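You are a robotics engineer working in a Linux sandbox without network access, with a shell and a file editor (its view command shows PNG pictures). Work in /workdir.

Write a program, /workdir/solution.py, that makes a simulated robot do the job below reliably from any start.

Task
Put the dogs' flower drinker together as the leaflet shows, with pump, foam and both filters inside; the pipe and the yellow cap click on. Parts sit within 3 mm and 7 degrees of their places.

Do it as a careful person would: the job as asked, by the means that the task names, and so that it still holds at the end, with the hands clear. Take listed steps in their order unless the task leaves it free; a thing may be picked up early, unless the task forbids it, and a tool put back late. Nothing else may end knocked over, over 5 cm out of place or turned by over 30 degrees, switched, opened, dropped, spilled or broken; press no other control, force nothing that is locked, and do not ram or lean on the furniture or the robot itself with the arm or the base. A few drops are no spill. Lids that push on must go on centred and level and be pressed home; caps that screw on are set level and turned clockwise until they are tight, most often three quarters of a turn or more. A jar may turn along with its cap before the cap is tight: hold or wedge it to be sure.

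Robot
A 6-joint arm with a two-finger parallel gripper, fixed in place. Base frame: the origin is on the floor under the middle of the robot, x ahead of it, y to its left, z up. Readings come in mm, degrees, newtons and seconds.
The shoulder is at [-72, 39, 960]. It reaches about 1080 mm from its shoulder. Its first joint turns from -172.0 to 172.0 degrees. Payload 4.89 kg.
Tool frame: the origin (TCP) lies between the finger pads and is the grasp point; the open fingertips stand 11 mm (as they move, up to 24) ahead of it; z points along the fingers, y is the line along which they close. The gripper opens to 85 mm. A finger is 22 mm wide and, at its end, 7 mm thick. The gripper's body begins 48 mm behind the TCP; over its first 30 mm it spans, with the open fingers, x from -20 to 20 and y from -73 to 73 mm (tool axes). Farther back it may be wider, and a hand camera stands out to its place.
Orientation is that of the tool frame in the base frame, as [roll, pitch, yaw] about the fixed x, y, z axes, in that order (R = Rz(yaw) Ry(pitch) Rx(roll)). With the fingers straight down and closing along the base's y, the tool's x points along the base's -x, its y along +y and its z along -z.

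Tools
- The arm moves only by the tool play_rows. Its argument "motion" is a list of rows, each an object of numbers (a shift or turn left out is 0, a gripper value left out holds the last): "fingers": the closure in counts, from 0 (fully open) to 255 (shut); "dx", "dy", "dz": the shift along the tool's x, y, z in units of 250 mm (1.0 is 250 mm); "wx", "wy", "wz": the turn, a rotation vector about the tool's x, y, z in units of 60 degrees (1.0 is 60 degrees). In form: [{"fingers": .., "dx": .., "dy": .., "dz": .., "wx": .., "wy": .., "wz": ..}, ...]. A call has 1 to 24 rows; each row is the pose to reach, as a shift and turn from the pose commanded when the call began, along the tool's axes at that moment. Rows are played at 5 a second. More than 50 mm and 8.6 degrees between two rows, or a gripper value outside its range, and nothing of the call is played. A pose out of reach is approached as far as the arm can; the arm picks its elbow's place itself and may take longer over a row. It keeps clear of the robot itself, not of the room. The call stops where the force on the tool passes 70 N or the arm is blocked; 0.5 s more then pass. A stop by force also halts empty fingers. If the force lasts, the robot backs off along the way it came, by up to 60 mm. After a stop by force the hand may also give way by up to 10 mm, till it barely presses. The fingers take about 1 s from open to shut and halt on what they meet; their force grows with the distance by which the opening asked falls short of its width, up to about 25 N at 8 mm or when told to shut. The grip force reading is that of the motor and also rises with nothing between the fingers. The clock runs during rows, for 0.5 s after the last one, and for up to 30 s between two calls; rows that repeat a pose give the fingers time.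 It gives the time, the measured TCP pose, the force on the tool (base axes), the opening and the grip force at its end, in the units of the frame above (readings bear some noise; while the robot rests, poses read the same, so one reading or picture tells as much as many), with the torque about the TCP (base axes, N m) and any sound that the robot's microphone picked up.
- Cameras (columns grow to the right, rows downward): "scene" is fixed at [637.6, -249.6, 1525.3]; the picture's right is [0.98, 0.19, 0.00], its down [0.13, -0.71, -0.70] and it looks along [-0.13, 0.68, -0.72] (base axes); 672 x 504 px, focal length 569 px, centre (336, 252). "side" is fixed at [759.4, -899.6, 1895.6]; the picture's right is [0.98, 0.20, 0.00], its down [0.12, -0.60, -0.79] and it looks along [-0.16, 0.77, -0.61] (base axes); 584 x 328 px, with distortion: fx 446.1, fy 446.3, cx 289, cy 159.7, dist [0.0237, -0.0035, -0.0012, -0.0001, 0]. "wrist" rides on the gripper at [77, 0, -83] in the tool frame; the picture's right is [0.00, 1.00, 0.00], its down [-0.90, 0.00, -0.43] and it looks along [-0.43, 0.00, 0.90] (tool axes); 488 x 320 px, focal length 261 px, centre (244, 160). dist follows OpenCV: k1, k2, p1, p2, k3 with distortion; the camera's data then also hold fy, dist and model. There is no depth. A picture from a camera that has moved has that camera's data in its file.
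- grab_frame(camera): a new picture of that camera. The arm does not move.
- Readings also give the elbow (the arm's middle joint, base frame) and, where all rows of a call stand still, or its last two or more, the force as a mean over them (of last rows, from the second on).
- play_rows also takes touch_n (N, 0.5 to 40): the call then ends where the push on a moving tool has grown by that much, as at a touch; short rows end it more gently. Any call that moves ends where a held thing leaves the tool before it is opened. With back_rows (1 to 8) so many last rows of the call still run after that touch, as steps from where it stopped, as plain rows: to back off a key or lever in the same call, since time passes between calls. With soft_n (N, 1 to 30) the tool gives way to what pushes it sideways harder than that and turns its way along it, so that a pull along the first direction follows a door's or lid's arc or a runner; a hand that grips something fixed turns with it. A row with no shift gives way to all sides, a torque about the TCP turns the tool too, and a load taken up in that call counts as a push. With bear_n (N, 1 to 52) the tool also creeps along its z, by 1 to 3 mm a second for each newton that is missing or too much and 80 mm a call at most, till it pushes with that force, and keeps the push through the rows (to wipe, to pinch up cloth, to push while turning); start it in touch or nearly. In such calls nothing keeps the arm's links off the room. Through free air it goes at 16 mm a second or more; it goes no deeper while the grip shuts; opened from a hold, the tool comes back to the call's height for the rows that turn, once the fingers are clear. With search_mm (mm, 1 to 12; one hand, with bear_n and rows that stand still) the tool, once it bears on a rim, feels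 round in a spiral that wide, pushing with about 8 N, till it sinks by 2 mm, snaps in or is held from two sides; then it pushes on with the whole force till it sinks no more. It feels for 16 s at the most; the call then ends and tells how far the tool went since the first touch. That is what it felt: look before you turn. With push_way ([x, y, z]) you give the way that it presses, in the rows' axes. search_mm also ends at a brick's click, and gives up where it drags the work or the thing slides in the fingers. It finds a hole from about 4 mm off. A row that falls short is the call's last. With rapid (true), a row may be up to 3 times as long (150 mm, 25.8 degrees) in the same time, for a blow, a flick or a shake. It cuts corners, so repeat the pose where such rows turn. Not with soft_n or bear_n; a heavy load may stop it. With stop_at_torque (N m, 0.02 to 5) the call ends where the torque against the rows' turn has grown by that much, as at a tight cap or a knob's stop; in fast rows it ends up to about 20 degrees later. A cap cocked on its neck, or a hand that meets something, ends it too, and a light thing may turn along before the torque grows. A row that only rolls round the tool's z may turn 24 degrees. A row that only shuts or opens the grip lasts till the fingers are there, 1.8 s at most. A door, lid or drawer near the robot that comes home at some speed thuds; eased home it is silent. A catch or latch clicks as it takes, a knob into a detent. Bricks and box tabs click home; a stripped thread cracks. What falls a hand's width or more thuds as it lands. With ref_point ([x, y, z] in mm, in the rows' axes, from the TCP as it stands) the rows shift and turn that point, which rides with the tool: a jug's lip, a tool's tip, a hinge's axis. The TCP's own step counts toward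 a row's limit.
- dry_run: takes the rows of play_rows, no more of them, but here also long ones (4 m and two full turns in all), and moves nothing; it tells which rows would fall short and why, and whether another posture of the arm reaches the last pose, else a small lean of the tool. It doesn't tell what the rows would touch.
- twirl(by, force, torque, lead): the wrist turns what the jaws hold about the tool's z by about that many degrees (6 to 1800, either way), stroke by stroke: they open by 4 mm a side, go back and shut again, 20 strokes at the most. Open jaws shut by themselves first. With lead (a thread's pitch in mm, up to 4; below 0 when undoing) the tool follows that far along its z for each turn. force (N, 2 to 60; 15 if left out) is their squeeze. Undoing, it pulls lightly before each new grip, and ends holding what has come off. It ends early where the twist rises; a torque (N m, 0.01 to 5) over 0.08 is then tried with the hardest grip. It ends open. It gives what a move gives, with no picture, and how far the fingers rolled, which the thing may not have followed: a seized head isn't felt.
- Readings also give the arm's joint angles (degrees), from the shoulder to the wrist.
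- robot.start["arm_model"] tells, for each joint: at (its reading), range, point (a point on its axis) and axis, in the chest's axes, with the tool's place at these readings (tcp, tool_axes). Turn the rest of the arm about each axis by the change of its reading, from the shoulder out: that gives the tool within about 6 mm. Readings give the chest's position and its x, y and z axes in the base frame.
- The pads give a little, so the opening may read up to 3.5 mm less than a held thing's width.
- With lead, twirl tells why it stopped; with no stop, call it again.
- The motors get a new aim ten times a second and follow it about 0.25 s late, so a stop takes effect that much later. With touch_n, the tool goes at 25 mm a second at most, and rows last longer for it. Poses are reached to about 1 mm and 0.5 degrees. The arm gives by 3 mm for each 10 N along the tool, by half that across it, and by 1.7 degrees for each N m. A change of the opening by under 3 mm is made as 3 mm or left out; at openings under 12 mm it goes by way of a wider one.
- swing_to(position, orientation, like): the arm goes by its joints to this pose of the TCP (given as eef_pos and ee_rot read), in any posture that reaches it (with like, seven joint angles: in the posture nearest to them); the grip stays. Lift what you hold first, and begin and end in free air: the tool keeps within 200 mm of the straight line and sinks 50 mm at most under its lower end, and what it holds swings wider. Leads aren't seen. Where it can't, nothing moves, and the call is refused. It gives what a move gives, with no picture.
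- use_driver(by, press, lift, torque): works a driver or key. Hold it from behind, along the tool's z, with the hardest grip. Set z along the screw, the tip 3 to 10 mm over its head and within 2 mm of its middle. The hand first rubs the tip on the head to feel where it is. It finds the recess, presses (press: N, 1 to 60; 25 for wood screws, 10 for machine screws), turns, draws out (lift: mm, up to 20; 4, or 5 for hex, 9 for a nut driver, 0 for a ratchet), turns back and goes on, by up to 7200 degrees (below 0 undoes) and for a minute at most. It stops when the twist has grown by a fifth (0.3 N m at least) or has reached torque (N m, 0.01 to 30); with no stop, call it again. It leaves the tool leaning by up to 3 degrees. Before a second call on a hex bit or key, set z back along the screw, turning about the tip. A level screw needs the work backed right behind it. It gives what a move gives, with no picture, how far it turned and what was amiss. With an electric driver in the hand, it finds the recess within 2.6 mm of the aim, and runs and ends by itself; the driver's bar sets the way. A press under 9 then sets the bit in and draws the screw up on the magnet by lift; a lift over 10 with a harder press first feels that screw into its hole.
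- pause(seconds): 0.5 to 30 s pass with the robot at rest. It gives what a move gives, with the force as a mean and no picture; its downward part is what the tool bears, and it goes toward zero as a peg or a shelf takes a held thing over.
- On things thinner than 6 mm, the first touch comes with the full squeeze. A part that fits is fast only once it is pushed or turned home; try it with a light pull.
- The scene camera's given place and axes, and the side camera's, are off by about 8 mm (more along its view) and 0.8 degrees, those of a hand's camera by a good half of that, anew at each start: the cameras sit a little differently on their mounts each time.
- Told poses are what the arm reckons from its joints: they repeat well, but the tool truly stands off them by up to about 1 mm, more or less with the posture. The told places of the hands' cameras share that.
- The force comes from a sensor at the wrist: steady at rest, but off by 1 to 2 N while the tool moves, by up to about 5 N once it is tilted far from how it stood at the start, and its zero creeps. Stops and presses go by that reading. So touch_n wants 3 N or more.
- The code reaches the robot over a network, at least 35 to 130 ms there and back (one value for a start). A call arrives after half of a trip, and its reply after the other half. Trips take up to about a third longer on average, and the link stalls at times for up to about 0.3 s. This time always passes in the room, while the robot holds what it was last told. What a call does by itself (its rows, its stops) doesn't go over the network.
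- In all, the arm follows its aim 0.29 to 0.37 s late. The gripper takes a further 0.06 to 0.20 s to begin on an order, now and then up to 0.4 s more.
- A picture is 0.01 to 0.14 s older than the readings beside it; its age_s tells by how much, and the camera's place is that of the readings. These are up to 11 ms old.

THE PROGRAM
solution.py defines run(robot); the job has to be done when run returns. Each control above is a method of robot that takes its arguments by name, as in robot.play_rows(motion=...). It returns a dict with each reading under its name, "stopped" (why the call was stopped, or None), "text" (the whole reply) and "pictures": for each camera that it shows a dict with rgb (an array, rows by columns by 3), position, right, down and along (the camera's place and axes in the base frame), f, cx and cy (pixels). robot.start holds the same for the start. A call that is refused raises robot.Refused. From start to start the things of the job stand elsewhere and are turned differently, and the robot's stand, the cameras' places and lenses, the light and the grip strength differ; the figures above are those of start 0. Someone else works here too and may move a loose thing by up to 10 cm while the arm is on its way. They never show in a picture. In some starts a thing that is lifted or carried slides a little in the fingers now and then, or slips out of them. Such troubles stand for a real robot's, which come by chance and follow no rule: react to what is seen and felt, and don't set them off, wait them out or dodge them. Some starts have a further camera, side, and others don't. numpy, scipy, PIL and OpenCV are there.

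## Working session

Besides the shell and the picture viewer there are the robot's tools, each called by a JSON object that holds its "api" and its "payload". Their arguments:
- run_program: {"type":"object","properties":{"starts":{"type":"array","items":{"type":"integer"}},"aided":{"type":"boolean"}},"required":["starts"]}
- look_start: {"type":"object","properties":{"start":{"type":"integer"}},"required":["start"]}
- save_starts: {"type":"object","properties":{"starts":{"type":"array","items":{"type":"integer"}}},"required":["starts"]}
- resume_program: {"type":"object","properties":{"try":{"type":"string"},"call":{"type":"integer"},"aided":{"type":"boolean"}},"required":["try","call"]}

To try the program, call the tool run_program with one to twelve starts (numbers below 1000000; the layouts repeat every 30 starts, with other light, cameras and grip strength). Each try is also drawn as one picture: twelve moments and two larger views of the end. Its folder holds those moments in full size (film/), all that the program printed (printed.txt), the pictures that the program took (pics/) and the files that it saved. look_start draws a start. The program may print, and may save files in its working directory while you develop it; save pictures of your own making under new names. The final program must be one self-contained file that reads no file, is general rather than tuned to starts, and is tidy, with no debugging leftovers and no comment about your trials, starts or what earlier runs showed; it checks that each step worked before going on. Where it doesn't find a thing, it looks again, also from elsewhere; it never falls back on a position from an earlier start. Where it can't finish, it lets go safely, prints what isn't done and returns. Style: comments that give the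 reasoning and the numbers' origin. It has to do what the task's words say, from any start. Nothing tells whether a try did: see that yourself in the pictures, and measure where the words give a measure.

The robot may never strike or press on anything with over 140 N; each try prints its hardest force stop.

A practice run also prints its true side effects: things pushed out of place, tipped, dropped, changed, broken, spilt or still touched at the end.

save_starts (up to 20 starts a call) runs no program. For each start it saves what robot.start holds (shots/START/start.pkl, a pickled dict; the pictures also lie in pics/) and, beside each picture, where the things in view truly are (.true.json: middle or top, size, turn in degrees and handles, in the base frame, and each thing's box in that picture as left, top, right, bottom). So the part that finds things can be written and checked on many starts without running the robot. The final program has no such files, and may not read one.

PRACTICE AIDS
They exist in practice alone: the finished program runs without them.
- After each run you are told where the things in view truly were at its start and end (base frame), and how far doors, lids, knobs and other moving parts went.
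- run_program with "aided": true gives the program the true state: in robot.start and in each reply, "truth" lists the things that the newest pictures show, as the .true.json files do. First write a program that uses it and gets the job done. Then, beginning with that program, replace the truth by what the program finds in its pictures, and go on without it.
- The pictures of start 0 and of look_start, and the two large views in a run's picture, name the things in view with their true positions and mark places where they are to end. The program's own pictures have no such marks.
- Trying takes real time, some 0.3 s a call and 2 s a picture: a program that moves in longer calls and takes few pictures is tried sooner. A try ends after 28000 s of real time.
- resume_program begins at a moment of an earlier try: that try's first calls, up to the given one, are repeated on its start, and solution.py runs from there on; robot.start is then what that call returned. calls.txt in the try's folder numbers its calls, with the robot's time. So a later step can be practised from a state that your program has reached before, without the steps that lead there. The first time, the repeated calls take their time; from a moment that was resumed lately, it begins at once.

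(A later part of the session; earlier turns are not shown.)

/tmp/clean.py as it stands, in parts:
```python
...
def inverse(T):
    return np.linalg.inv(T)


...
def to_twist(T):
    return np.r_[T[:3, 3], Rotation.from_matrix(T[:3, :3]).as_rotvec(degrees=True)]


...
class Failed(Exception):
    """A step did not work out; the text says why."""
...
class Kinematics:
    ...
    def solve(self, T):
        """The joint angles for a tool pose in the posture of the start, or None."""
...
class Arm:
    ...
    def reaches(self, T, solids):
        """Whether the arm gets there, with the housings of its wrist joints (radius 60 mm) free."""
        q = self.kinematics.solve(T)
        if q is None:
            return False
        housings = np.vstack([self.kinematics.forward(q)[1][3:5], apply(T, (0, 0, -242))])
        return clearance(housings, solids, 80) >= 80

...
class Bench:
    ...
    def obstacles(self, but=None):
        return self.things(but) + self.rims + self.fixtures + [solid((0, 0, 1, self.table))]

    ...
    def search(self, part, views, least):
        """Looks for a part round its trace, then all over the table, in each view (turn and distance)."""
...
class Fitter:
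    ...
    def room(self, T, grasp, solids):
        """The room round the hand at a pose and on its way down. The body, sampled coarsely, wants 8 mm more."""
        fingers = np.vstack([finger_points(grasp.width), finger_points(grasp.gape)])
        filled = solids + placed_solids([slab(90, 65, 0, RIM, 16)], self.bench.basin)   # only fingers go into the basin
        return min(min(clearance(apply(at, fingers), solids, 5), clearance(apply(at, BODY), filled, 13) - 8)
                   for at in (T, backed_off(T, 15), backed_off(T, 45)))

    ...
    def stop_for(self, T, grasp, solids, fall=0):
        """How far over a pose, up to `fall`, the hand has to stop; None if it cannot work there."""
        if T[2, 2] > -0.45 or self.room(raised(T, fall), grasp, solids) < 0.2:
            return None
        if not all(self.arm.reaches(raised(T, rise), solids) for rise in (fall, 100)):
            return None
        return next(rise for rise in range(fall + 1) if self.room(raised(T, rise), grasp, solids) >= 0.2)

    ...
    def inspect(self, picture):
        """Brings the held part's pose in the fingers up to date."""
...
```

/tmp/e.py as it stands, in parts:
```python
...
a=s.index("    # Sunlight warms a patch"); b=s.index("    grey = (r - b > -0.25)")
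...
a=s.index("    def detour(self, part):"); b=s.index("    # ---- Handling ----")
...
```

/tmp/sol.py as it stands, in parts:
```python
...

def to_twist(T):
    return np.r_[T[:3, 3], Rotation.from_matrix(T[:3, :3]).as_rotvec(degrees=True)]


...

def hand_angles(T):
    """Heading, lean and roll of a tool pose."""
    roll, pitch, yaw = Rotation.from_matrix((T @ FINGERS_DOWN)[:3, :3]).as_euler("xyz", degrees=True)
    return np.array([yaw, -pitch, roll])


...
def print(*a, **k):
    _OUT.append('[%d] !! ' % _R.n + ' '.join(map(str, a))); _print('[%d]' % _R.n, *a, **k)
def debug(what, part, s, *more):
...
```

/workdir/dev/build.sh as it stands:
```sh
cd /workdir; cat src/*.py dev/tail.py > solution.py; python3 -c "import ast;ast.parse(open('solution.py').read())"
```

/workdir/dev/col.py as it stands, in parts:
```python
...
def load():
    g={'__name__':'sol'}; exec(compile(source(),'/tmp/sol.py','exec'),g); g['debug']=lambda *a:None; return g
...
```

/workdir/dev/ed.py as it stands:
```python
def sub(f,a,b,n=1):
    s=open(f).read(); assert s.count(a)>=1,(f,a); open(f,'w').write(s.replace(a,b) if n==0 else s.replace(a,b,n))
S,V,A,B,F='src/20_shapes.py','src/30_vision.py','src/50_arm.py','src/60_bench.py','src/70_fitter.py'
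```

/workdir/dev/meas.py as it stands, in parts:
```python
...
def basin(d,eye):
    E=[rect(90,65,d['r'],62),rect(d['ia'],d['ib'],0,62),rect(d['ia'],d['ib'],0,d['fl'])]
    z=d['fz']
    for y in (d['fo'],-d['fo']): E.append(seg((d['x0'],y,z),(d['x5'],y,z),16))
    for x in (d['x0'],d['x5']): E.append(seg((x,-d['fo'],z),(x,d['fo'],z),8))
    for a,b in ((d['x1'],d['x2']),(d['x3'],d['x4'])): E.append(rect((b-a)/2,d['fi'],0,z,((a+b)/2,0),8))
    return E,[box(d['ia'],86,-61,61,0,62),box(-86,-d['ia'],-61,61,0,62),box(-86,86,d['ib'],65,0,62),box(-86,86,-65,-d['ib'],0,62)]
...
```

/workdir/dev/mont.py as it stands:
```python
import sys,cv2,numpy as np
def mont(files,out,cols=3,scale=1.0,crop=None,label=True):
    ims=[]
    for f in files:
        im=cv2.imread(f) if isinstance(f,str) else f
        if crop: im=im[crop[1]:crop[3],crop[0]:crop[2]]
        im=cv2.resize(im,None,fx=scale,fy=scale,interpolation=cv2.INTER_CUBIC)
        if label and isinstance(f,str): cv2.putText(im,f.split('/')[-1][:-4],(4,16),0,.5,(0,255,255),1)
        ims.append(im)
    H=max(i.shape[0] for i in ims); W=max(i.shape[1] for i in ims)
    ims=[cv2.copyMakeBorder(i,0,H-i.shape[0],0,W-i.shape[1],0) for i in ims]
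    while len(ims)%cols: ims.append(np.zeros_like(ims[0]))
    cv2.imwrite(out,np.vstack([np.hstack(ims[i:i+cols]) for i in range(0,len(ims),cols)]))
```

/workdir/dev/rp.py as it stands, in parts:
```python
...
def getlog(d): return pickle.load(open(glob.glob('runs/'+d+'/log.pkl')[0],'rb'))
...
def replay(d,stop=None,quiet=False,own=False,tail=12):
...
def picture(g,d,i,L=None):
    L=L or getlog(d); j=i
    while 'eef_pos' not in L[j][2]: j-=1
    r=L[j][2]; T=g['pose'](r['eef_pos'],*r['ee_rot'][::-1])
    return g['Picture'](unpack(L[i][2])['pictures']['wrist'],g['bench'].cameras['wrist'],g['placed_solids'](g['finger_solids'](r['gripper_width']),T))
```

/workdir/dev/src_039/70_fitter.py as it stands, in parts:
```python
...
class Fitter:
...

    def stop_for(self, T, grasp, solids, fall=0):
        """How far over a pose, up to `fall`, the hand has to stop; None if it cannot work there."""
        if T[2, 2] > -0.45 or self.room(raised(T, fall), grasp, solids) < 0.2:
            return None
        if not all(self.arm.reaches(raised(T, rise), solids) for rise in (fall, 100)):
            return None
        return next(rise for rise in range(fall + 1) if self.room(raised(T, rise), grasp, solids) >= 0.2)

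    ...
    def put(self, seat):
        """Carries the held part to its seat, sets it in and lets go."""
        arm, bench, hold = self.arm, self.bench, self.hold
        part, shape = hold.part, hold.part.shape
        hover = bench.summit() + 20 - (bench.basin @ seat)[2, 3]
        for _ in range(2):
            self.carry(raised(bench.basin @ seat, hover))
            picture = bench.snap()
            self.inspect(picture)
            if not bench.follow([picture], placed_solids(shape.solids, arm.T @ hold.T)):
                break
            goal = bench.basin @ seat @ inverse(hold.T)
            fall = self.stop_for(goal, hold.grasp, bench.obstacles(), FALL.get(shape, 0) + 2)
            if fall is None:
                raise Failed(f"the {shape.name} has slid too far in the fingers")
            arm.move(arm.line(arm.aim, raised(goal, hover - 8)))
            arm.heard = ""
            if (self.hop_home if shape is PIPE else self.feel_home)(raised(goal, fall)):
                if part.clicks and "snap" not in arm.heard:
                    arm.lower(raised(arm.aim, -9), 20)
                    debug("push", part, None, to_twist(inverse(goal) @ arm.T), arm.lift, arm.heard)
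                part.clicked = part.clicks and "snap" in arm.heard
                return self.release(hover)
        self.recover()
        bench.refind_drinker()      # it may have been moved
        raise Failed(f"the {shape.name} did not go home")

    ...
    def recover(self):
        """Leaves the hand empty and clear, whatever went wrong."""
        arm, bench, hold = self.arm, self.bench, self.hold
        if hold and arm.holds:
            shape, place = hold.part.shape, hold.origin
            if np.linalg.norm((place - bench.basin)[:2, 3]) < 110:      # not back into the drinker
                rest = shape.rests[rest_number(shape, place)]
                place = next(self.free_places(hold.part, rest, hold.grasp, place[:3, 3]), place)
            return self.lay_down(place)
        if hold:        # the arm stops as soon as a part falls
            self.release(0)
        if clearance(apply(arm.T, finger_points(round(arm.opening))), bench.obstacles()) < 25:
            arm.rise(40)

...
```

View /workdir/runs/040_start118/film.png

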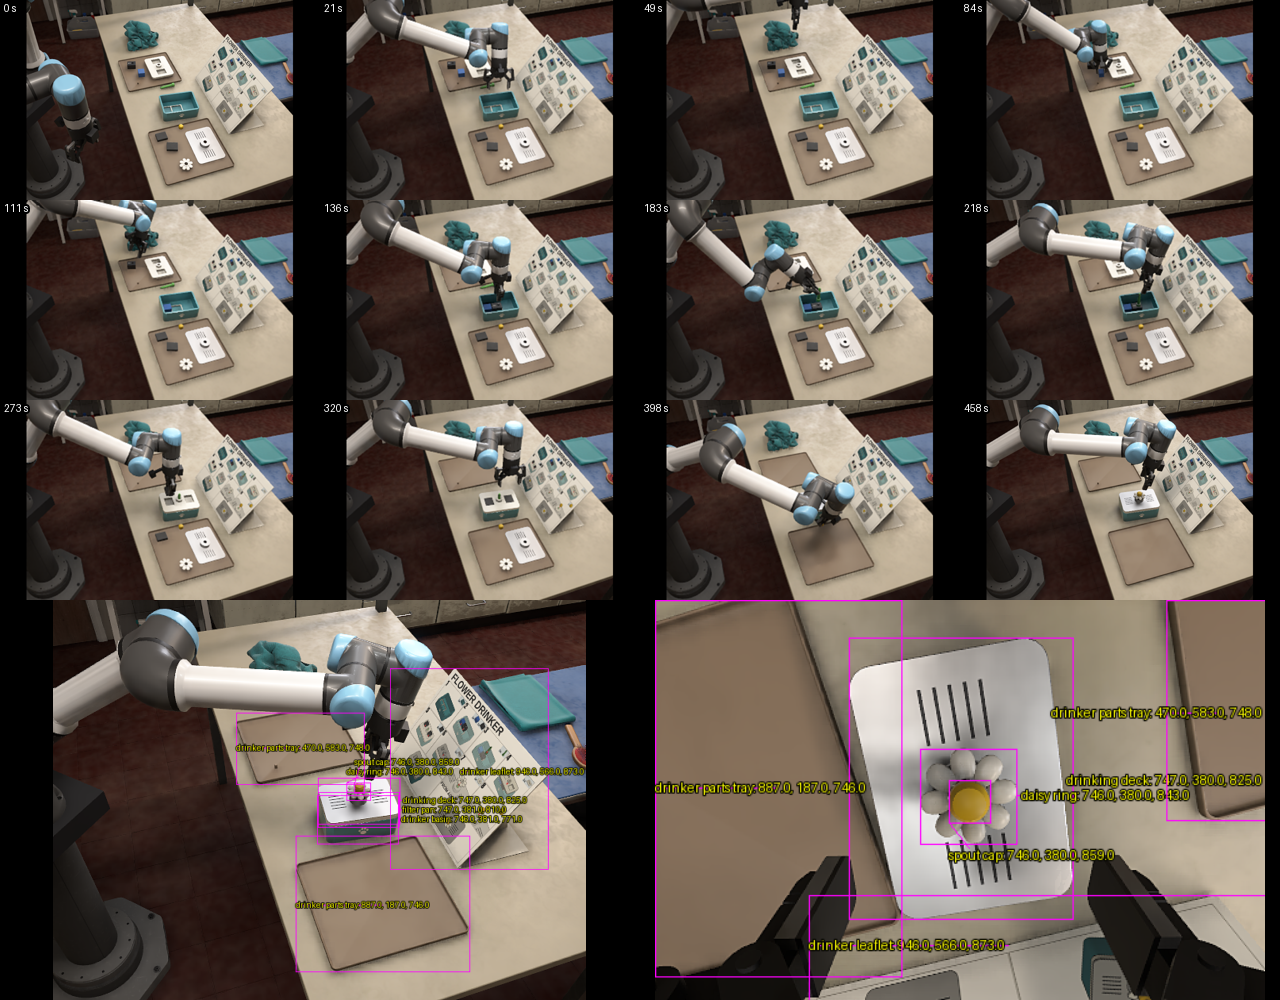

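```bash
cd /workdir; cat > dev/measure.py <<'E'
"""stdin lines: start: then x y z yaw for basin, pump, foam, pan, filter, filter, deck, daisy, pipe, cap (';' between)"""
import sys,numpy as np
wrap=lambda a,p:(a+p/2)%p-p/2
W=[('pump',-8,768,360),('foam',-57.7,763,180),('pan',0,810,180),('filter',50.2,806,180),('filter',50.2,806,180),('deck',0,825,180),('daisy',0,843,45),('pipe',0,818,0),('cap',0,859,0)]
for l in sys.stdin:
    if ':' not in l: continue
    n,r=l.split(':'); v=np.array([[float(a) for a in p.split()] for p in r.split(';')]); b=v[0]; y=np.radians(b[3])
    R=np.array([[np.cos(y),np.sin(y),0],[-np.sin(y),np.cos(y),0],[0,0,1]]); out=[]; sides=0
    for (name,x,z,per),t in zip(W,v[1:]):
        p=R@(t[:3]-(b[0],b[1],0))
        if name=='filter': x*=np.sign(p[0]); sides+=np.sign(p[0])
        out.append((np.linalg.norm(p-(x,0,z)),abs(wrap(t[3]-b[3],per)) if per else 0,name))
    d=max(out); a=max(out,key=lambda o:o[1])
    print(n,'OK ' if d[0]<=3 and a[1]<=7 and sides==0 and len(out)==9 else 'BAD','worst %.1f mm (%s), %.0f deg (%s)'%(d[0],d[2],a[1],a[2]))
E
python3 dev/measure.py <<'E'
114: 733 502 771 -108;736 509 768 -109;751 556 763 -108;733 501 810 -108;717 454 806 72;749 548 806 72;733 502 825 -109;733 502 843 -153;734 501 818 0;734 501 859 0
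115: 649 509 771 -41;643 514 768 -41;605 547 763 -40;649 508 810 -41;611 542 806 -41;687 475 806 139;649 509 825 -41;649 508 843 49;649 509 818 0;649 509 859 0
116: 729 443 771 2;721 442 768 2;671 441 763 -178;729 443 810 -178;678 441 806 1;778 445 806 2;728 442 825 2;729 443 843 -43;729 443 818 0;729 443 859 0
117: 559 257 771 -115;562 264 768 -114;582 309 763 -114;558 257 810 -115;538 212 806 66;580 302 806 66;558 257 825 -114;558 257 843 -27;558 257 818 0;558 257 859 0
118: 746 381 771 38;740 375 768 38;701 345 763 -142;747 381 810 -142;786 412 806 39;707 350 806 -142;747 380 825 38;746 380 843 -52;746 380 818 0;746 380 859 0
119: 538 261 771 151;545 257 768 151;588 233 763 -29;537 261 810 151;494 286 806 -29;581 236 806 -30;536 261 825 -30;537 261 843 60;537 261 818 0;537 261 859 0
120: 589 459 771 49;584 453 768 50;552 415 763 49;588 459 810 49;621 496 806 -131;556 421 806 48;588 458 825 48;588 459 843 -131;589 459 818 0;589 459 859 0
121: 647 409 771 -95;648 417 768 -94;652 467 763 -95;647 409 810 -95;643 359 806 -95;651 458 806 -94;647 409 825 -95;647 409 843 -51;647 409 818 0;647 409 859 0
122: 629 411 771 -60;625 417 768 -60;600 461 763 120;629 410 810 -60;604 453 806 119;655 366 806 120;629 410 825 -61;629 410 843 -16;629 410 818 0;629 410 859 0
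123: 555 416 771 -138;560 421 768 -138;597 455 763 -137;555 416 810 -138;592 450 806 -137;518 383 806 42;555 417 825 42;555 417 843 -50;554 416 818 0;554 416 859 0
124: 731 441 771 -25;724 444 768 -24;679 465 763 -25;732 441 810 -25;777 420 806 155;687 462 806 155;732 441 825 -26;732 441 843 -25;732 441 818 0;732 441 859 0
125: 552 394 771 96;553 386 768 96;558 337 763 96;553 394 810 96;548 444 806 -83;558 345 806 -85;553 395 825 -84;553 394 843 -84;553 394 818 0;553 394 859 0
E
ls runs/040_start118/pics | wc -l; ls runs/040_start118/pics | tail -30 | tr '\n' ' '; sed -n 185,250p runs/040_start118/calls.txt | tr '\n' ';'
```

```text
114 OK  worst 1.8 mm (filter), 1 deg (pump)
115 OK  worst 1.1 mm (filter), 1 deg (foam)
116 OK  worst 1.4 mm (deck), 1 deg (filter)
117 OK  worst 1.4 mm (foam), 2 deg (daisy)
118 OK  worst 1.4 mm (deck), 1 deg (filter)
119 OK  worst 2.0 mm (deck), 1 deg (filter)
120 OK  worst 1.4 mm (deck), 1 deg (pump)
121 OK  worst 1.1 mm (filter), 1 deg (pump)
122 OK  worst 1.8 mm (filter), 1 deg (filter)
123 OK  worst 1.0 mm (pump), 2 deg (daisy)
124 OK  worst 1.5 mm (filter), 1 deg (pump)
125 OK  worst 1.4 mm (deck), 1 deg (filter)
142
224_wrist.json 224_wrist.png 226_wrist.json 226_wrist.png 233_wrist.json 233_wrist.png 241_wrist.json 241_wrist.png 243_wrist.json 243_wrist.png 251_wrist.json 251_wrist.png 258_wrist.json 258_wrist.png 260_wrist.json 260_wrist.png 268_wrist.json 268_wrist.png 273_wrist.json 273_wrist.png 276_wrist.json 276_wrist.png 277_wrist.json 277_wrist.png 279_wrist.json 279_wrist.png 280_wrist.json 280_wrist.png 283_wrist.json 283_wrist.png 185 373.5 s play_rows;186 375.0 s play_rows;187 375.1 s grab_frame;188 376.9 s play_rows;189 376.9 s grab_frame;190 380.3 s play_rows;191 380.4 s grab_frame;192 382.1 s play_rows;193 382.2 s grab_frame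;194 383.8 s play_rows;195 386.9 s play_rows;196 388.6 s play_rows;197 389.9 s play_rows;198 391.7 s play_rows;199 394.2 s play_rows;200 394.3 s grab_frame;201 395.6 s play_rows;202 398.5 s play_rows;203 400.6 s play_rows;204 401.9 s play_rows;205 403.4 s play_rows;206 404.9 s play_rows;207 405.0 s grab_frame;208 407.0 s play_rows;209 407.1 s grab_frame;210 408.7 s play_rows;211 412.0 s play_rows;212 413.7 s play_rows;213 415.1 s play_rows;214 417.0 s play_rows;215 419.5 s play_rows;216 419.6 s grab_frame;217 420.9 s play_rows;218 423.8 s play_rows;219 425.8 s play_rows;220 427.4 s play_rows;221 428.9 s play_rows;222 430.4 s play_rows;223 430.5 s grab_frame;224 432.5 s play_rows;225 432.6 s grab_frame;226 434.2 s play_rows;227 437.6 s play_rows;228 439.1 s play_rows;229 440.4 s play_rows;230 442.2 s play_rows;231 444.7 s play_rows;232 444.8 s grab_frame;233 446.0 s play_rows;234 447.9 s play_rows;235 449.2 s play_rows;236 450.5 s play_rows;237 450.6 s grab_frame;238 451.6 s play_rows;239 453.7 s play_rows;240 453.8 s grab_frame;241 454.2 s grab_frame;242 455.5 s play_rows;243 455.6 s grab_frame;244 455.8 s grab_frame;245 456.9 s play_rows;246 458.1 s play_rows;247 458.2 s grab_frame;
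```

```bash
cd /workdir; python3 - <<'E'
import cv2,numpy as np,glob
ims=[cv2.imread('runs/040_start118/pics/%s_wrist.png'%n) for n in ('226','233','243','251','260','268')]
cv2.imwrite('v/cap118.png',np.vstack([np.hstack(ims[0::2]),np.hstack(ims[1::2])]))
fs=sorted(glob.glob('runs/040_start122/pics/*_wrist.png'))[-32:-12]
ims=[cv2.putText(cv2.resize(cv2.imread(f),None,fx=.75,fy=.75),f.split('/')[-1][:3],(5,20),0,.7,(0,0,255),2) for f in fs]
cv2.imwrite('v/deck122.png',np.vstack([np.hstack(ims[i:i+5]) for i in range(0,20,5)]))
E
```

```text
(no output)
```

View /workdir/v/cap118.png

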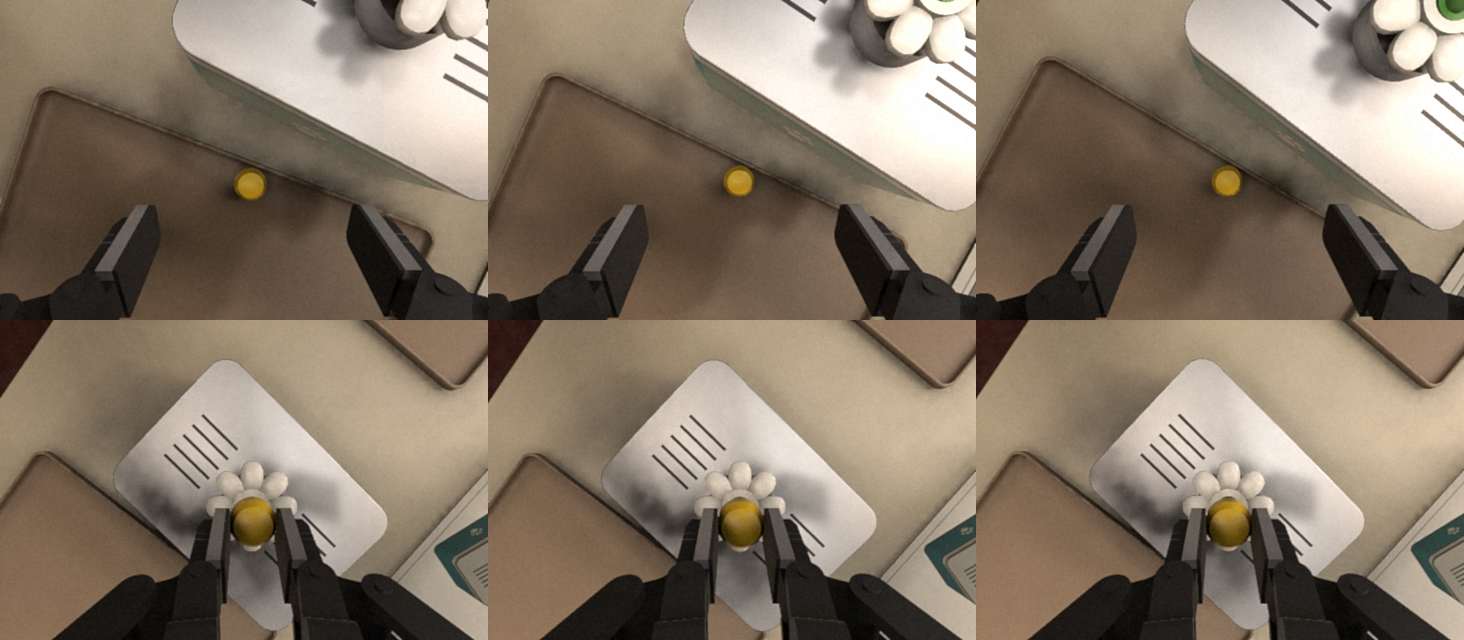

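View /workdir/v/deck122.png

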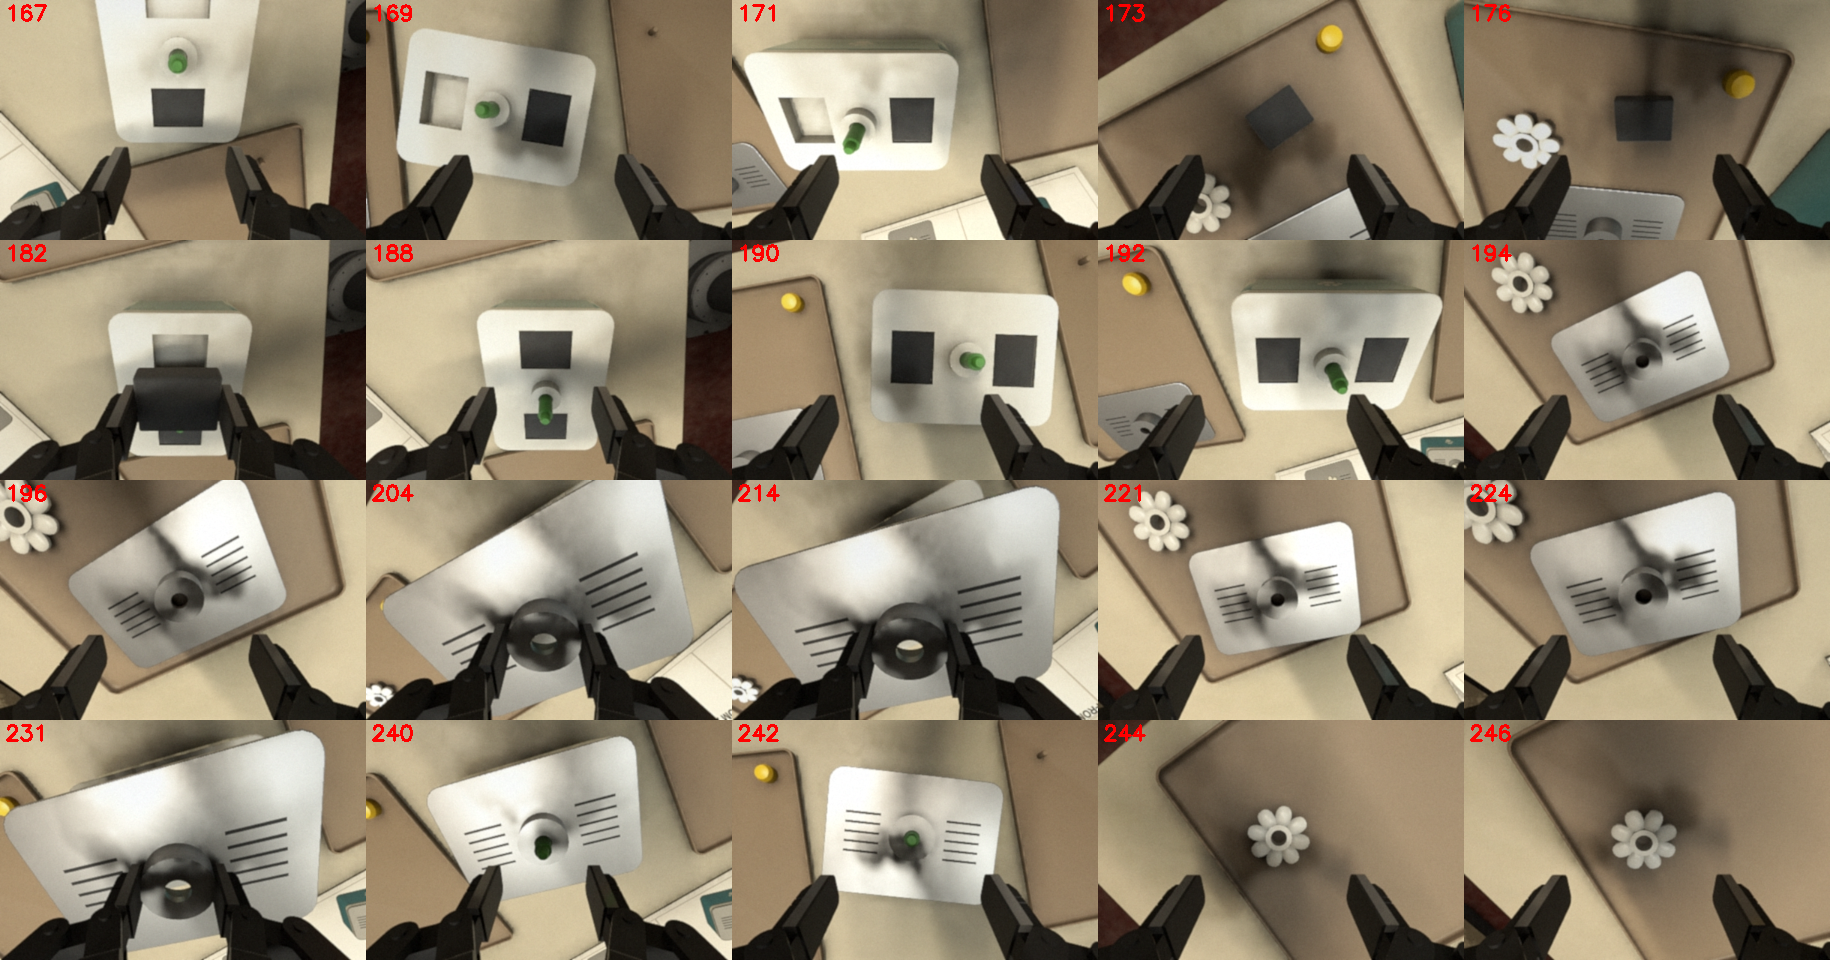

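```bash
cd /workdir; cp solution.py dev/solution_040.py; grep -h "held slid cap" runs/03[349]_start*/debug.txt | sed 's/at \[[^]]*\]//' | cut -c1-140; sh dev/build.sh
```

```text
[204] held slid cap m0.86 s0.93 c1.09 v0.70  err [-1.5 -0.3 -0.6] tilt 1/0 [-0.7  1.   0.  -0.   0.  -0. ] firm 0.93
[204] held slid cap m0.89 s0.95 c1.30 v0.70  err [ 1.2  0.9 -1. ] tilt 0/0 [-0.8  1.   1.1 -0.3  0.2 -0. ] firm 0.90
[216] held slid cap m0.91 s0.91 c1.13 v0.80  err [ 0.9 -1.2 -0.4] tilt 0/0 [-0.5 -1.2  0.   0.   0.  -0. ] firm 0.91
[205] held slid cap m0.85 s0.90 c1.21 v0.71  err [ 0.2 -0.9 -0.9] tilt 2/0 [-0.6 -0.3 -0.1  0.   0.   0. ] firm 0.90
[191] held slid cap m0.84 s0.90 c1.15 v0.70  err [-1.5  0.6 -0.6] tilt 1/0 [-0.3  0.8  0.  -0.   0.  -0. ] firm 0.90
[196] held slid cap m0.70 s0.86 c0.81 v0.79  err [-1.4  0.4 -0.4] tilt 1/0 [-0.9  1.8  0.  -0.   0.   0. ] firm 0.86
[193] held slid cap m0.92 s0.92 c1.01 v0.81  err [-0.3  0.6 -0.2] tilt 0/0 [-1.4  0.  -0.3 -0.1 -0.  -0. ] firm 0.92
[226] held slid cap m0.92 s0.92 c1.16 v0.83  err [ 1.5 -0.9 -0.5] tilt 0/0 [-0.3 -1.7  0.7  0.2  0.   0. ] firm 0.87
[199] held slid cap m0.85 s0.88 c1.06 v0.72  err [ 0.1 -1.2 -1. ] tilt 0/0 [-0.1 -0.4 -0.   0.   0.   0. ] firm 0.88
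[266] held slid cap m0.85 s0.85 c1.20 v0.81  err [ 0.3  1.2 -1. ] tilt 0/0 [-1.3 -0.2 -0.2 -0.   0.  -0. ] firm 0.85
[192] held slid cap m0.96 s0.96 c1.19 v0.83  err [ 0.6 -1.1 -0.5] tilt 0/0 [ 0.2 -1.   0.1  0.  -0.  -0. ] firm 0.96
[223] held slid cap m0.89 s0.95 c1.17 v0.70  err [-0.5  0.9 -1.4] tilt 0/0 [-1.   0.4 -0.2 -0.  -0.   0. ] firm 0.95
[204] held slid cap m0.89 s0.95 c1.24 v0.70  err [ 0.3  0.8 -0.9] tilt 1/0 [-0.2  0.6 -0.  -0.  -0.  -0. ] firm 0.95
[217] held slid cap m0.82 s0.87 c1.22 v0.71  err [ 0.6 -0.  -1. ] tilt 1/0 [-0.2 -1.  -0.   0.   0.  -0. ] firm 0.87
[204] held slid cap m0.84 s0.91 c1.14 v0.69  err [ 0.8  1.1 -1.3] tilt 0/0 [-0.4 -0.4 -0.1 -0.  -0.   0. ] firm 0.91
[228] held slid cap m0.93 s0.93 c1.21 v0.83  err [ 0.3 -1.2  0. ] tilt 1/0 [ 0.  -1.   0.1  0.   0.   0. ] firm 0.93
[200] held slid cap m0.90 s0.98 c1.24 v0.69  err [ 0.7  1.1 -0.5] tilt 0/0 [-1.  -0.7  0.4  0.1  0.5  0. ] firm 0.90
[202] held slid cap m0.82 s0.88 c1.12 v0.70  err [ 1.6  0.5 -0.5] tilt 0/0 [-0.  -1.5 -0.1  0.  -0.   0. ] firm 0.88
[205] held slid cap m0.86 s0.93 c1.08 v0.70  err [-0.6  0.9  0.1] tilt 0/0 [-0.4  0.6 -0.   0.   0.   0. ] firm 0.93
[220] held slid cap m0.76 s0.83 c1.11 v0.69  err [ 2.2  0.3 -1.1] tilt 0/0 [-0.3 -0.6  0.   0.   0.   0. ] firm 0.83
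[213] held slid cap m0.77 s0.89 c1.09 v0.65  err [-0.3  0.1 -0.5] tilt 1/0 [-0.6  0.1 -0.1 -0.   0.  -0. ] firm 0.89
[239] held slid cap m0.87 s0.94 c1.08 v0.69  err [ 1.6  1.  -0.7] tilt 1/0 [-0.3  0.8  0.1 -0.   0.   0. ] firm 0.94
[196] held slid cap m0.86 s0.93 c1.24 v0.70  err [ 0.8  0.8 -0.3] tilt 0/0 [-0.1 -0.2  0.1  0.   0.  -0. ] firm 0.93
[192] held slid cap m0.87 s0.94 c1.05 v0.69  err [ 1.  -0.1 -1. ] tilt 1/0 [-0.2 -0.3 -0.1  0.  -0.  -0. ] firm 0.94
[206] held slid cap m0.83 s0.83 c1.04 v0.79  err [ 0.7 -1.  -0.1] tilt 1/0 [-0.2 -0.8  0.1  0.   0.   0. ] firm 0.83
[185] held slid cap m0.89 s0.95 c1.05 v0.70  err [ 0.4  1.4 -0.4] tilt 1/0 [-1.7  0.4 -0.3 -0.  -0.   0. ] firm 0.95
[206] held slid cap m0.82 s0.88 c1.06 v0.70  err [ 0.1 -0.7 -0.8] tilt 1/0 [ 0.1 -0.9  0.   0.  -0.  -0. ] firm 0.88
[208] held slid cap m0.86 s0.93 c1.27 v0.70  err [ 1.6  0.3 -0.4] tilt 1/0 [-0.1 -0.2 -0.  -0.  -0.  -0. ] firm 0.93
[196] held slid cap m0.89 s0.95 c1.05 v0.70  err [-0.5 -0.4 -0.7] tilt 0/0 [-0.9 -0.3 -0.1  0.   0.   0. ] firm 0.95
[243] held slid cap m0.85 s0.91 c1.21 v0.70  err [-0.9  0.4 -0.8] tilt 0/0 [-0.8  0.  -0.3 -0.  -0.   0. ] firm 0.91
[203] held slid cap m0.94 s0.94 c1.10 v0.79  err [-1.   1.7 -0.2] tilt 1/0 [-1.1  2.2  0.7 -0.1 -0.  -0. ] firm 0.88
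```

{"api": "run_program", "payload": {"starts": [118], "aided": true}}

```text
start 118: the program ran to its end; ended at 403 s after 202 calls; force stops 0; side effects: none; picture: runs/041_start118/film.png
truly, at the start (base frame, mm): drinker basin middle [746.0, 381.0, 771.0], turned 38.0 degrees; drinker pump middle [364.0, 565.0, 764.0], turned 31.0 degrees; filter foam middle [450.0, 530.0, 759.0], turned -54.0 degrees; filter pan middle [513.0, 626.0, 760.0], turned -45.0 degrees; charcoal filter middle [749.0, 186.0, 751.0], turned -46.0 degrees; charcoal filter middle [816.0, 158.0, 751.0], turned 115.0 degrees; drinking deck middle [941.0, 240.0, 755.0], turned -46.0 degrees; daisy ring middle [907.0, 102.0, 751.0], turned -46.0 degrees; riser pipe middle [624.0, 508.0, 749.0], turned -135.0 degrees; spout cap middle [805.0, 281.0, 752.0], turned 42.0 degrees
truly, at the end (base frame, mm): drinker basin middle [746.0, 381.0, 771.0], turned 38.0 degrees; drinker pump middle [740.0, 376.0, 768.0], turned 38.0 degrees; filter foam middle [701.0, 345.0, 763.0], turned -142.0 degrees; filter pan middle [747.0, 381.0, 810.0], turned -142.0 degrees; charcoal filter middle [786.0, 411.0, 806.0], turned 38.0 degrees; charcoal filter middle [707.0, 349.0, 806.0], turned -142.0 degrees; drinking deck middle [747.0, 381.0, 825.0], turned 38.0 degrees; daisy ring middle [746.0, 381.0, 843.0], turned -52.0 degrees; riser pipe middle [746.0, 381.0, 818.0], turned -153.0 degrees; spout cap middle [746.0, 381.0, 859.0], turned 104.0 degrees; drinker leaflet middle [946.0, 566.0, 873.0], turned -46.0 degrees; drinker parts tray middle [887.0, 187.0, 746.0], turned -46.0 degrees; drinker parts tray middle [470.0, 583.0, 748.0], turned -45.0 degrees
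[202] The drinker is put together.
[202] cpu 64 calls 202
```

```bash
cd /workdir; export OMP_NUM_THREADS=1; grep -n "cap" runs/041_start118/debug.txt | tail -8; cat runs/040_start118/pics/233_wrist.json; cat > /tmp/cap118.py <<'E'
import sys,json; sys.path[:0]=['dev']
from rp import *
import re
n=int(re.search(r'\[(\d+)\] held slid cap',open('runs/041_start118/debug.txt').read())[1])
g=replay('041_start118',stop=n+1,quiet=False,tail=2)
F=g['fitter']; arm=g['arm']; b=g['bench']; hold=F.hold; pose,inverse,to_twist=g['pose'],g['inverse'],g['to_twist']
L=getlog('041_start118'); p0=picture(g,'041_start118',n,L)
mount=inverse(arm.T)@p0.told
seat=g['seat']
print('grasp',g['hand_angles'](hold.grasp.T),'seat',to_twist(seat))
T0=hold.T.copy()
def report():
    goal=b.basin@seat@inverse(hold.T)
    print(' hold',to_twist(inverse(T0)@hold.T),'goal',goal[:3,3],g['hand_angles'](goal),'stop',F.stop_for(goal,hold.grasp,b.obstacles(),6),'room',[round(F.room(g['raised'](goal,h),hold.grasp,b.obstacles()),1) for h in (0,6)],'q',[arm.kinematics.solve(g['raised'](goal,h)) for h in (6,100)],[arm.reaches(g['raised'](goal,h),b.obstacles()) for h in (6,100)])
report()
for k in ('233','251','268'):
    d=json.load(open('runs/040_start118/pics/%s_wrist.json'%k)); d['rgb']=cv2.imread('runs/040_start118/pics/%s_wrist.png'%k)[...,::-1]
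    told=g['Picture'](d,b.cameras['wrist']).told; arm.T=told@inverse(mount)
    p=g['Picture'](d,b.cameras['wrist'],g['placed_solids'](g['finger_solids'](arm.opening),arm.T))
    hold.T=inverse(hold.grasp.T); F.inspect(p); print(k,g['hand_angles'](arm.T),g['_OUT'][-1])
    hold.T=hold.T; report()
E
python3 /tmp/cap118.py
```

```text
18:[17] survey cap m0.88 s0.88 c1.43 v1.00 at [804.8 280.6 751.5] err [-0.2 -0.4 -0.5] tilt 0/0
89:[177] close cap m0.98 s0.98 c1.43 v1.00 at [804.7 280.4 752.6] err [-0.3 -0.6  0.6] tilt 0/2
90:[179] settle cap m0.84 s0.84 c1.43 v1.00 at [804.7 280.  751.5] err [-0.3 -1.  -0.5] tilt 0/0 free 0.90 [-0.2  0.2  0.8  1.6  1.1 -0. ] True
91:[182] grip cap 22.9 [-39.8 -10.    0. ] [ 1.2 -0.2 -0. ] 10
92:[186] held slid cap m0.82 s0.82 c0.99 v0.84 at [745.7 379.8 885.1] err [-0.3 -0.2 -0.9] tilt 1/0 [ 0.3 -0.2  0.   0.  -0.   0. ] firm 0.82
94:[188] down cap [ 0.5  0.4 -1.3  0.3 -0.  -0.2] -0.5  True
95:[189] push cap [-0.6  0.6  0.2  0.3 -0.1 -0.2] 14.5 snap
97:[195] seated cap m0.79 s0.79 c1.35 v1.00 at [746.1 380.  857.6] err [ 0.1 -1.  -1.4] tilt 0/1 [-0.   0.4  0.1  1.1  0.   0. ]
{"position": [711.3, 382.7, 1010.9], "right": [0.1194, 0.9928, -0.0008], "down": [0.9888, -0.1188, 0.0903], "along": [0.0895, -0.0116, -0.9959], "f": 260.7, "cx": 244.0, "cy": 160.0, "age_s": 0.107}-> End('end')
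[186] held slid cap m0.82 s0.82 c0.99 v0.84 at [745.7 379.8 885.1] err [-0.3 -0.2 -0.9] tilt 1/0 [ 0.3 -0.2  0.   0.  -0.   0. ] firm 0.82
[186] follow deck m0.74 s0.92 c1.40 v0.61 at [746.5 379.9 824. ] err [-0.5 -1.1 -1. ] tilt 0/0 [ 0.2 -0.1  0.  -0.   0.  -0.2]
grasp [-45. -10.  -0.] seat [  0.   0. 110.   0.   0.  30.]
 hold [ 0. -0.  0.  0. -0. -0.] goal [751.3 382.7 877.8] [ 23.1 -10.    0.2] stop 0 room [np.float64(3.5), 5] q [array([19.3, 52.8, 48.7, 91.4, 90.4, -3.7]), array([19.3, 51.1, 38. , 79.1, 90.4, -3.7])] [True, True]
233 [ -6.8 -20.4  -0.1] [187] held slid cap m0.81 s0.81 c1.26 v0.84 at [745.4 378.4 886. ] err [-0.6 -1.6  0. ] tilt 1/0 [  2.1  -0.9   1.6   0.1 -10.2  -0. ] firm 0.49
 hold [ 1.  -1.  -1.3 -7.1 -7.3  0.1] goal [754.7 384.3 877.9] [ 23.  -20.2   0.1] stop None room [np.float64(3.5), 5] q [array([19.6, 63.6, 26.9, 70.4, 91.1, -3.2]), None] [True, False]
251 [ -7.3 -20.5  -0.4] [187] held slid cap m0.91 s0.91 c1.31 v0.84 at [746.3 378.1 885.6] err [ 0.3 -1.9 -0.4] tilt 1/2 [ 1.2 -0.9  1.6  0.2 -8.8  0. ] firm 0.56
 hold [ 1.4 -1.5 -1.5 -6.2 -6.2  0. ] goal [753.6 383.8 878.4] [ 23.  -18.8   0.2] stop None room [np.float64(3.2), 5] q [array([19.5, 61.4, 31.2, 73.9, 90.9, -3.3]), None] [True, False]
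268 [ -7.  -20.   -0.2] [187] held slid cap m0.84 s0.84 c1.19 v0.84 at [745.6 377.9 886.7] err [-0.4 -2.1  0.7] tilt 1/4 [ 1.7 -0.9  1.   0.4 -6.5  0.1] firm 0.60
 hold [ 0.7 -0.9 -0.9 -4.7 -4.5  0. ] goal [753.3 383.6 877.9] [ 23.1 -16.5   0.4] stop 0 room [np.float64(3.5), 5] q [array([19.4, 58.8, 36.4, 78.7, 90.6, -3.5]), array([19.4, 59.8, 20.6, 64. , 90.6, -3.5])] [True, True]
```

```bash
cd /workdir; python3 - <<'E'
import cv2,numpy as np,glob
rows=[]
for s,sl in ((115,slice(-24,-14)),(119,slice(-30,-20))):
    fs=sorted(glob.glob('runs/040_start%d/pics/*_wrist.png'%s))[sl]
    ims=[cv2.putText(cv2.resize(cv2.imread(f),None,fx=.75,fy=.75),'%d/'%s+f.split('/')[-1][:3],(5,20),0,.7,(0,0,255),2) for f in fs]
    rows+=[np.hstack(ims[i:i+5]) for i in (0,5)]
cv2.imwrite('v/deckmet.png',np.vstack(rows))
E
grep -h "met something" runs/03*/debug.txt | cut -d' ' -f3- | sort | uniq -c; grep -h "!!" runs/03[349]*/debug.txt | cut -d' ' -f3- | sort | uniq -c | sort -rn
```

```text
      9 Trying again: the fingers met something at the pipe.
     31 The drinker is put together.
     10 Trying again: no grasp works where it lies.
      9 Trying again: the fingers met something at the pipe.
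      4 Trying again: the pipe does not sit right.
      3 Trying again: the fingers got no good hold of the daisy.
      2 Trying again: the pipe does not lie in the fingers as it should.
      2 Trying again: the daisy does not sit right.
      2 Trying again: a move was stopped in row 6: the held thing left the tool; the commanded pose is now the measured one.
      2 Trying again: a move was stopped in row 5: the held thing left the tool; the commanded pose is now the measured one.
      2 Trying again: a move was stopped in row 3: the held thing left the tool; the commanded pose is now the measured one.
      1 cpu 90 calls 220
      1 cpu 87 calls 254
      1 cpu 86 calls 230
      1 cpu 77 calls 141
      1 cpu 66 calls 245
      1 cpu 66 calls 214
      1 cpu 64 calls 243
      1 cpu 63 calls 223
      1 cpu 63 calls 218
      1 cpu 62 calls 222
      1 cpu 62 calls 219
      1 cpu 61 calls 233
      1 cpu 61 calls 219
      1 cpu 61 calls 215
      1 cpu 60 calls 218
      1 cpu 60 calls 207
      1 cpu 57 calls 235
      1 cpu 56 calls 281
      1 cpu 55 calls 220
      1 cpu 53 calls 239
      1 cpu 53 calls 219
      1 cpu 51 calls 227
      1 cpu 50 calls 210
      1 cpu 48 calls 200
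      1 cpu 47 calls 259
      1 cpu 47 calls 207
      1 cpu 46 calls 221
      1 cpu 46 calls 218
      1 cpu 46 calls 212
      1 cpu 46 calls 211
      1 cpu 44 calls 208
      1 cpu 39 calls 206
      1 Trying again: the fingers got no good hold of the pump.
      1 Trying again: the fingers got no good hold of the foam.
      1 Trying again: the fingers got no good hold of the filter.
      1 Trying again: the filter has slipped out.
      1 Trying again: the deck has moved.
      1 Trying again: a move was stopped in row 7: the held thing left the tool; the commanded pose is now the measured one.
      1 Trying again: a move was stopped in row 16: the held thing left the tool; the commanded pose is now the measured one.
      1 Trying again: a move was stopped in row 12: the held thing left the tool; the commanded pose is now the measured one.
      1 Giving up: the pipe could not be fitted. Not fitted: pipe, pan, filter, filter, deck, daisy, cap.
```

View /workdir/v/deckmet.png

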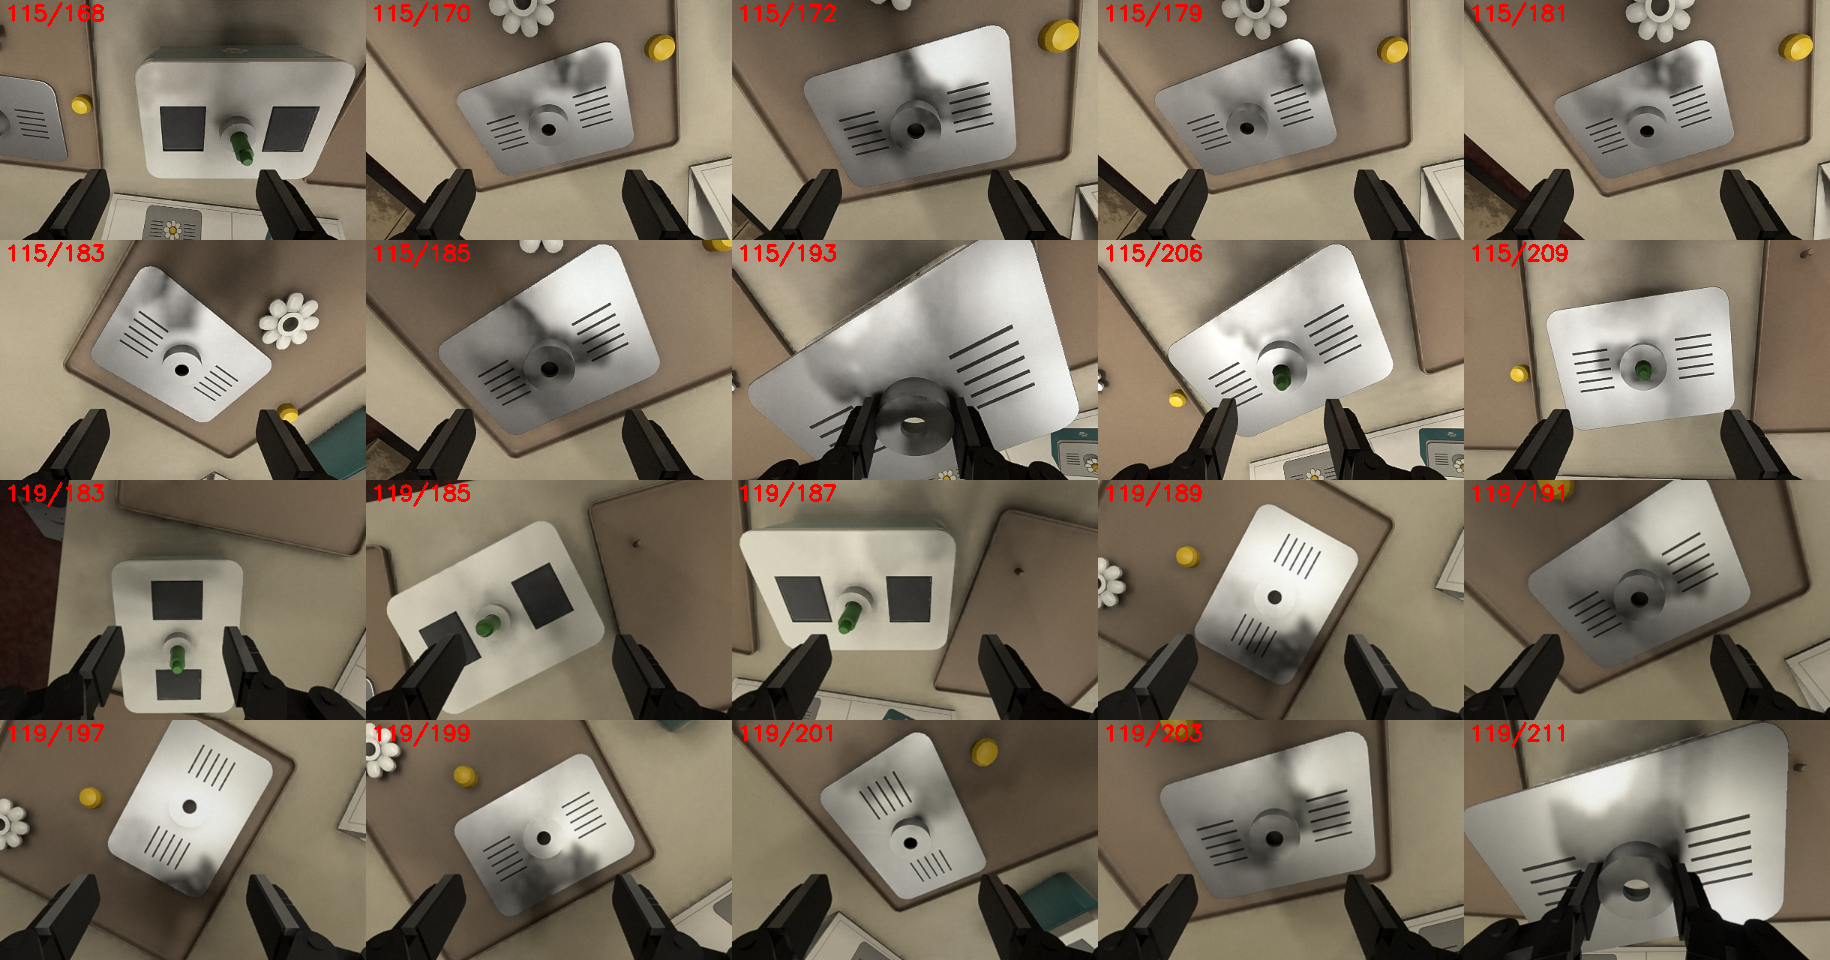

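```bash
cd /workdir; python3 - <<'E'
import sys; sys.path[:0]=['dev']
from ed import *
sub(F,'''    def stop_for(self, T, grasp, solids, fall=0):
        """How far over a pose, up to `fall`, the hand has to stop; None if it cannot work there."""''',
'''    def stop_for(self, T, grasp, solids, fall=0, lift=100):
        """How far over a pose, up to `fall`, the hand has to stop; None if it cannot work there and lift off."""''')
sub(F,"for rise in (fall, 100)):","for rise in (fall, lift)):")
sub(F,'''FALL.get(shape, 0) + 2)
            if fall is None:
                raise Failed(f"the {shape.name} has slid too far in the fingers")''','''FALL.get(shape, 0) + 2, hover)
            if fall is None:
                raise Failed(f"the {shape.name} cannot be set in as it lies in the fingers")''')
sub(F,'''        if hold and arm.holds:
            shape, place''','''        if hold and arm.holds:
            hold.grasp.cost += 6        # so that other grasps get their turn
            shape, place''')
E
sh dev/build.sh
```

```text
(no output)
```

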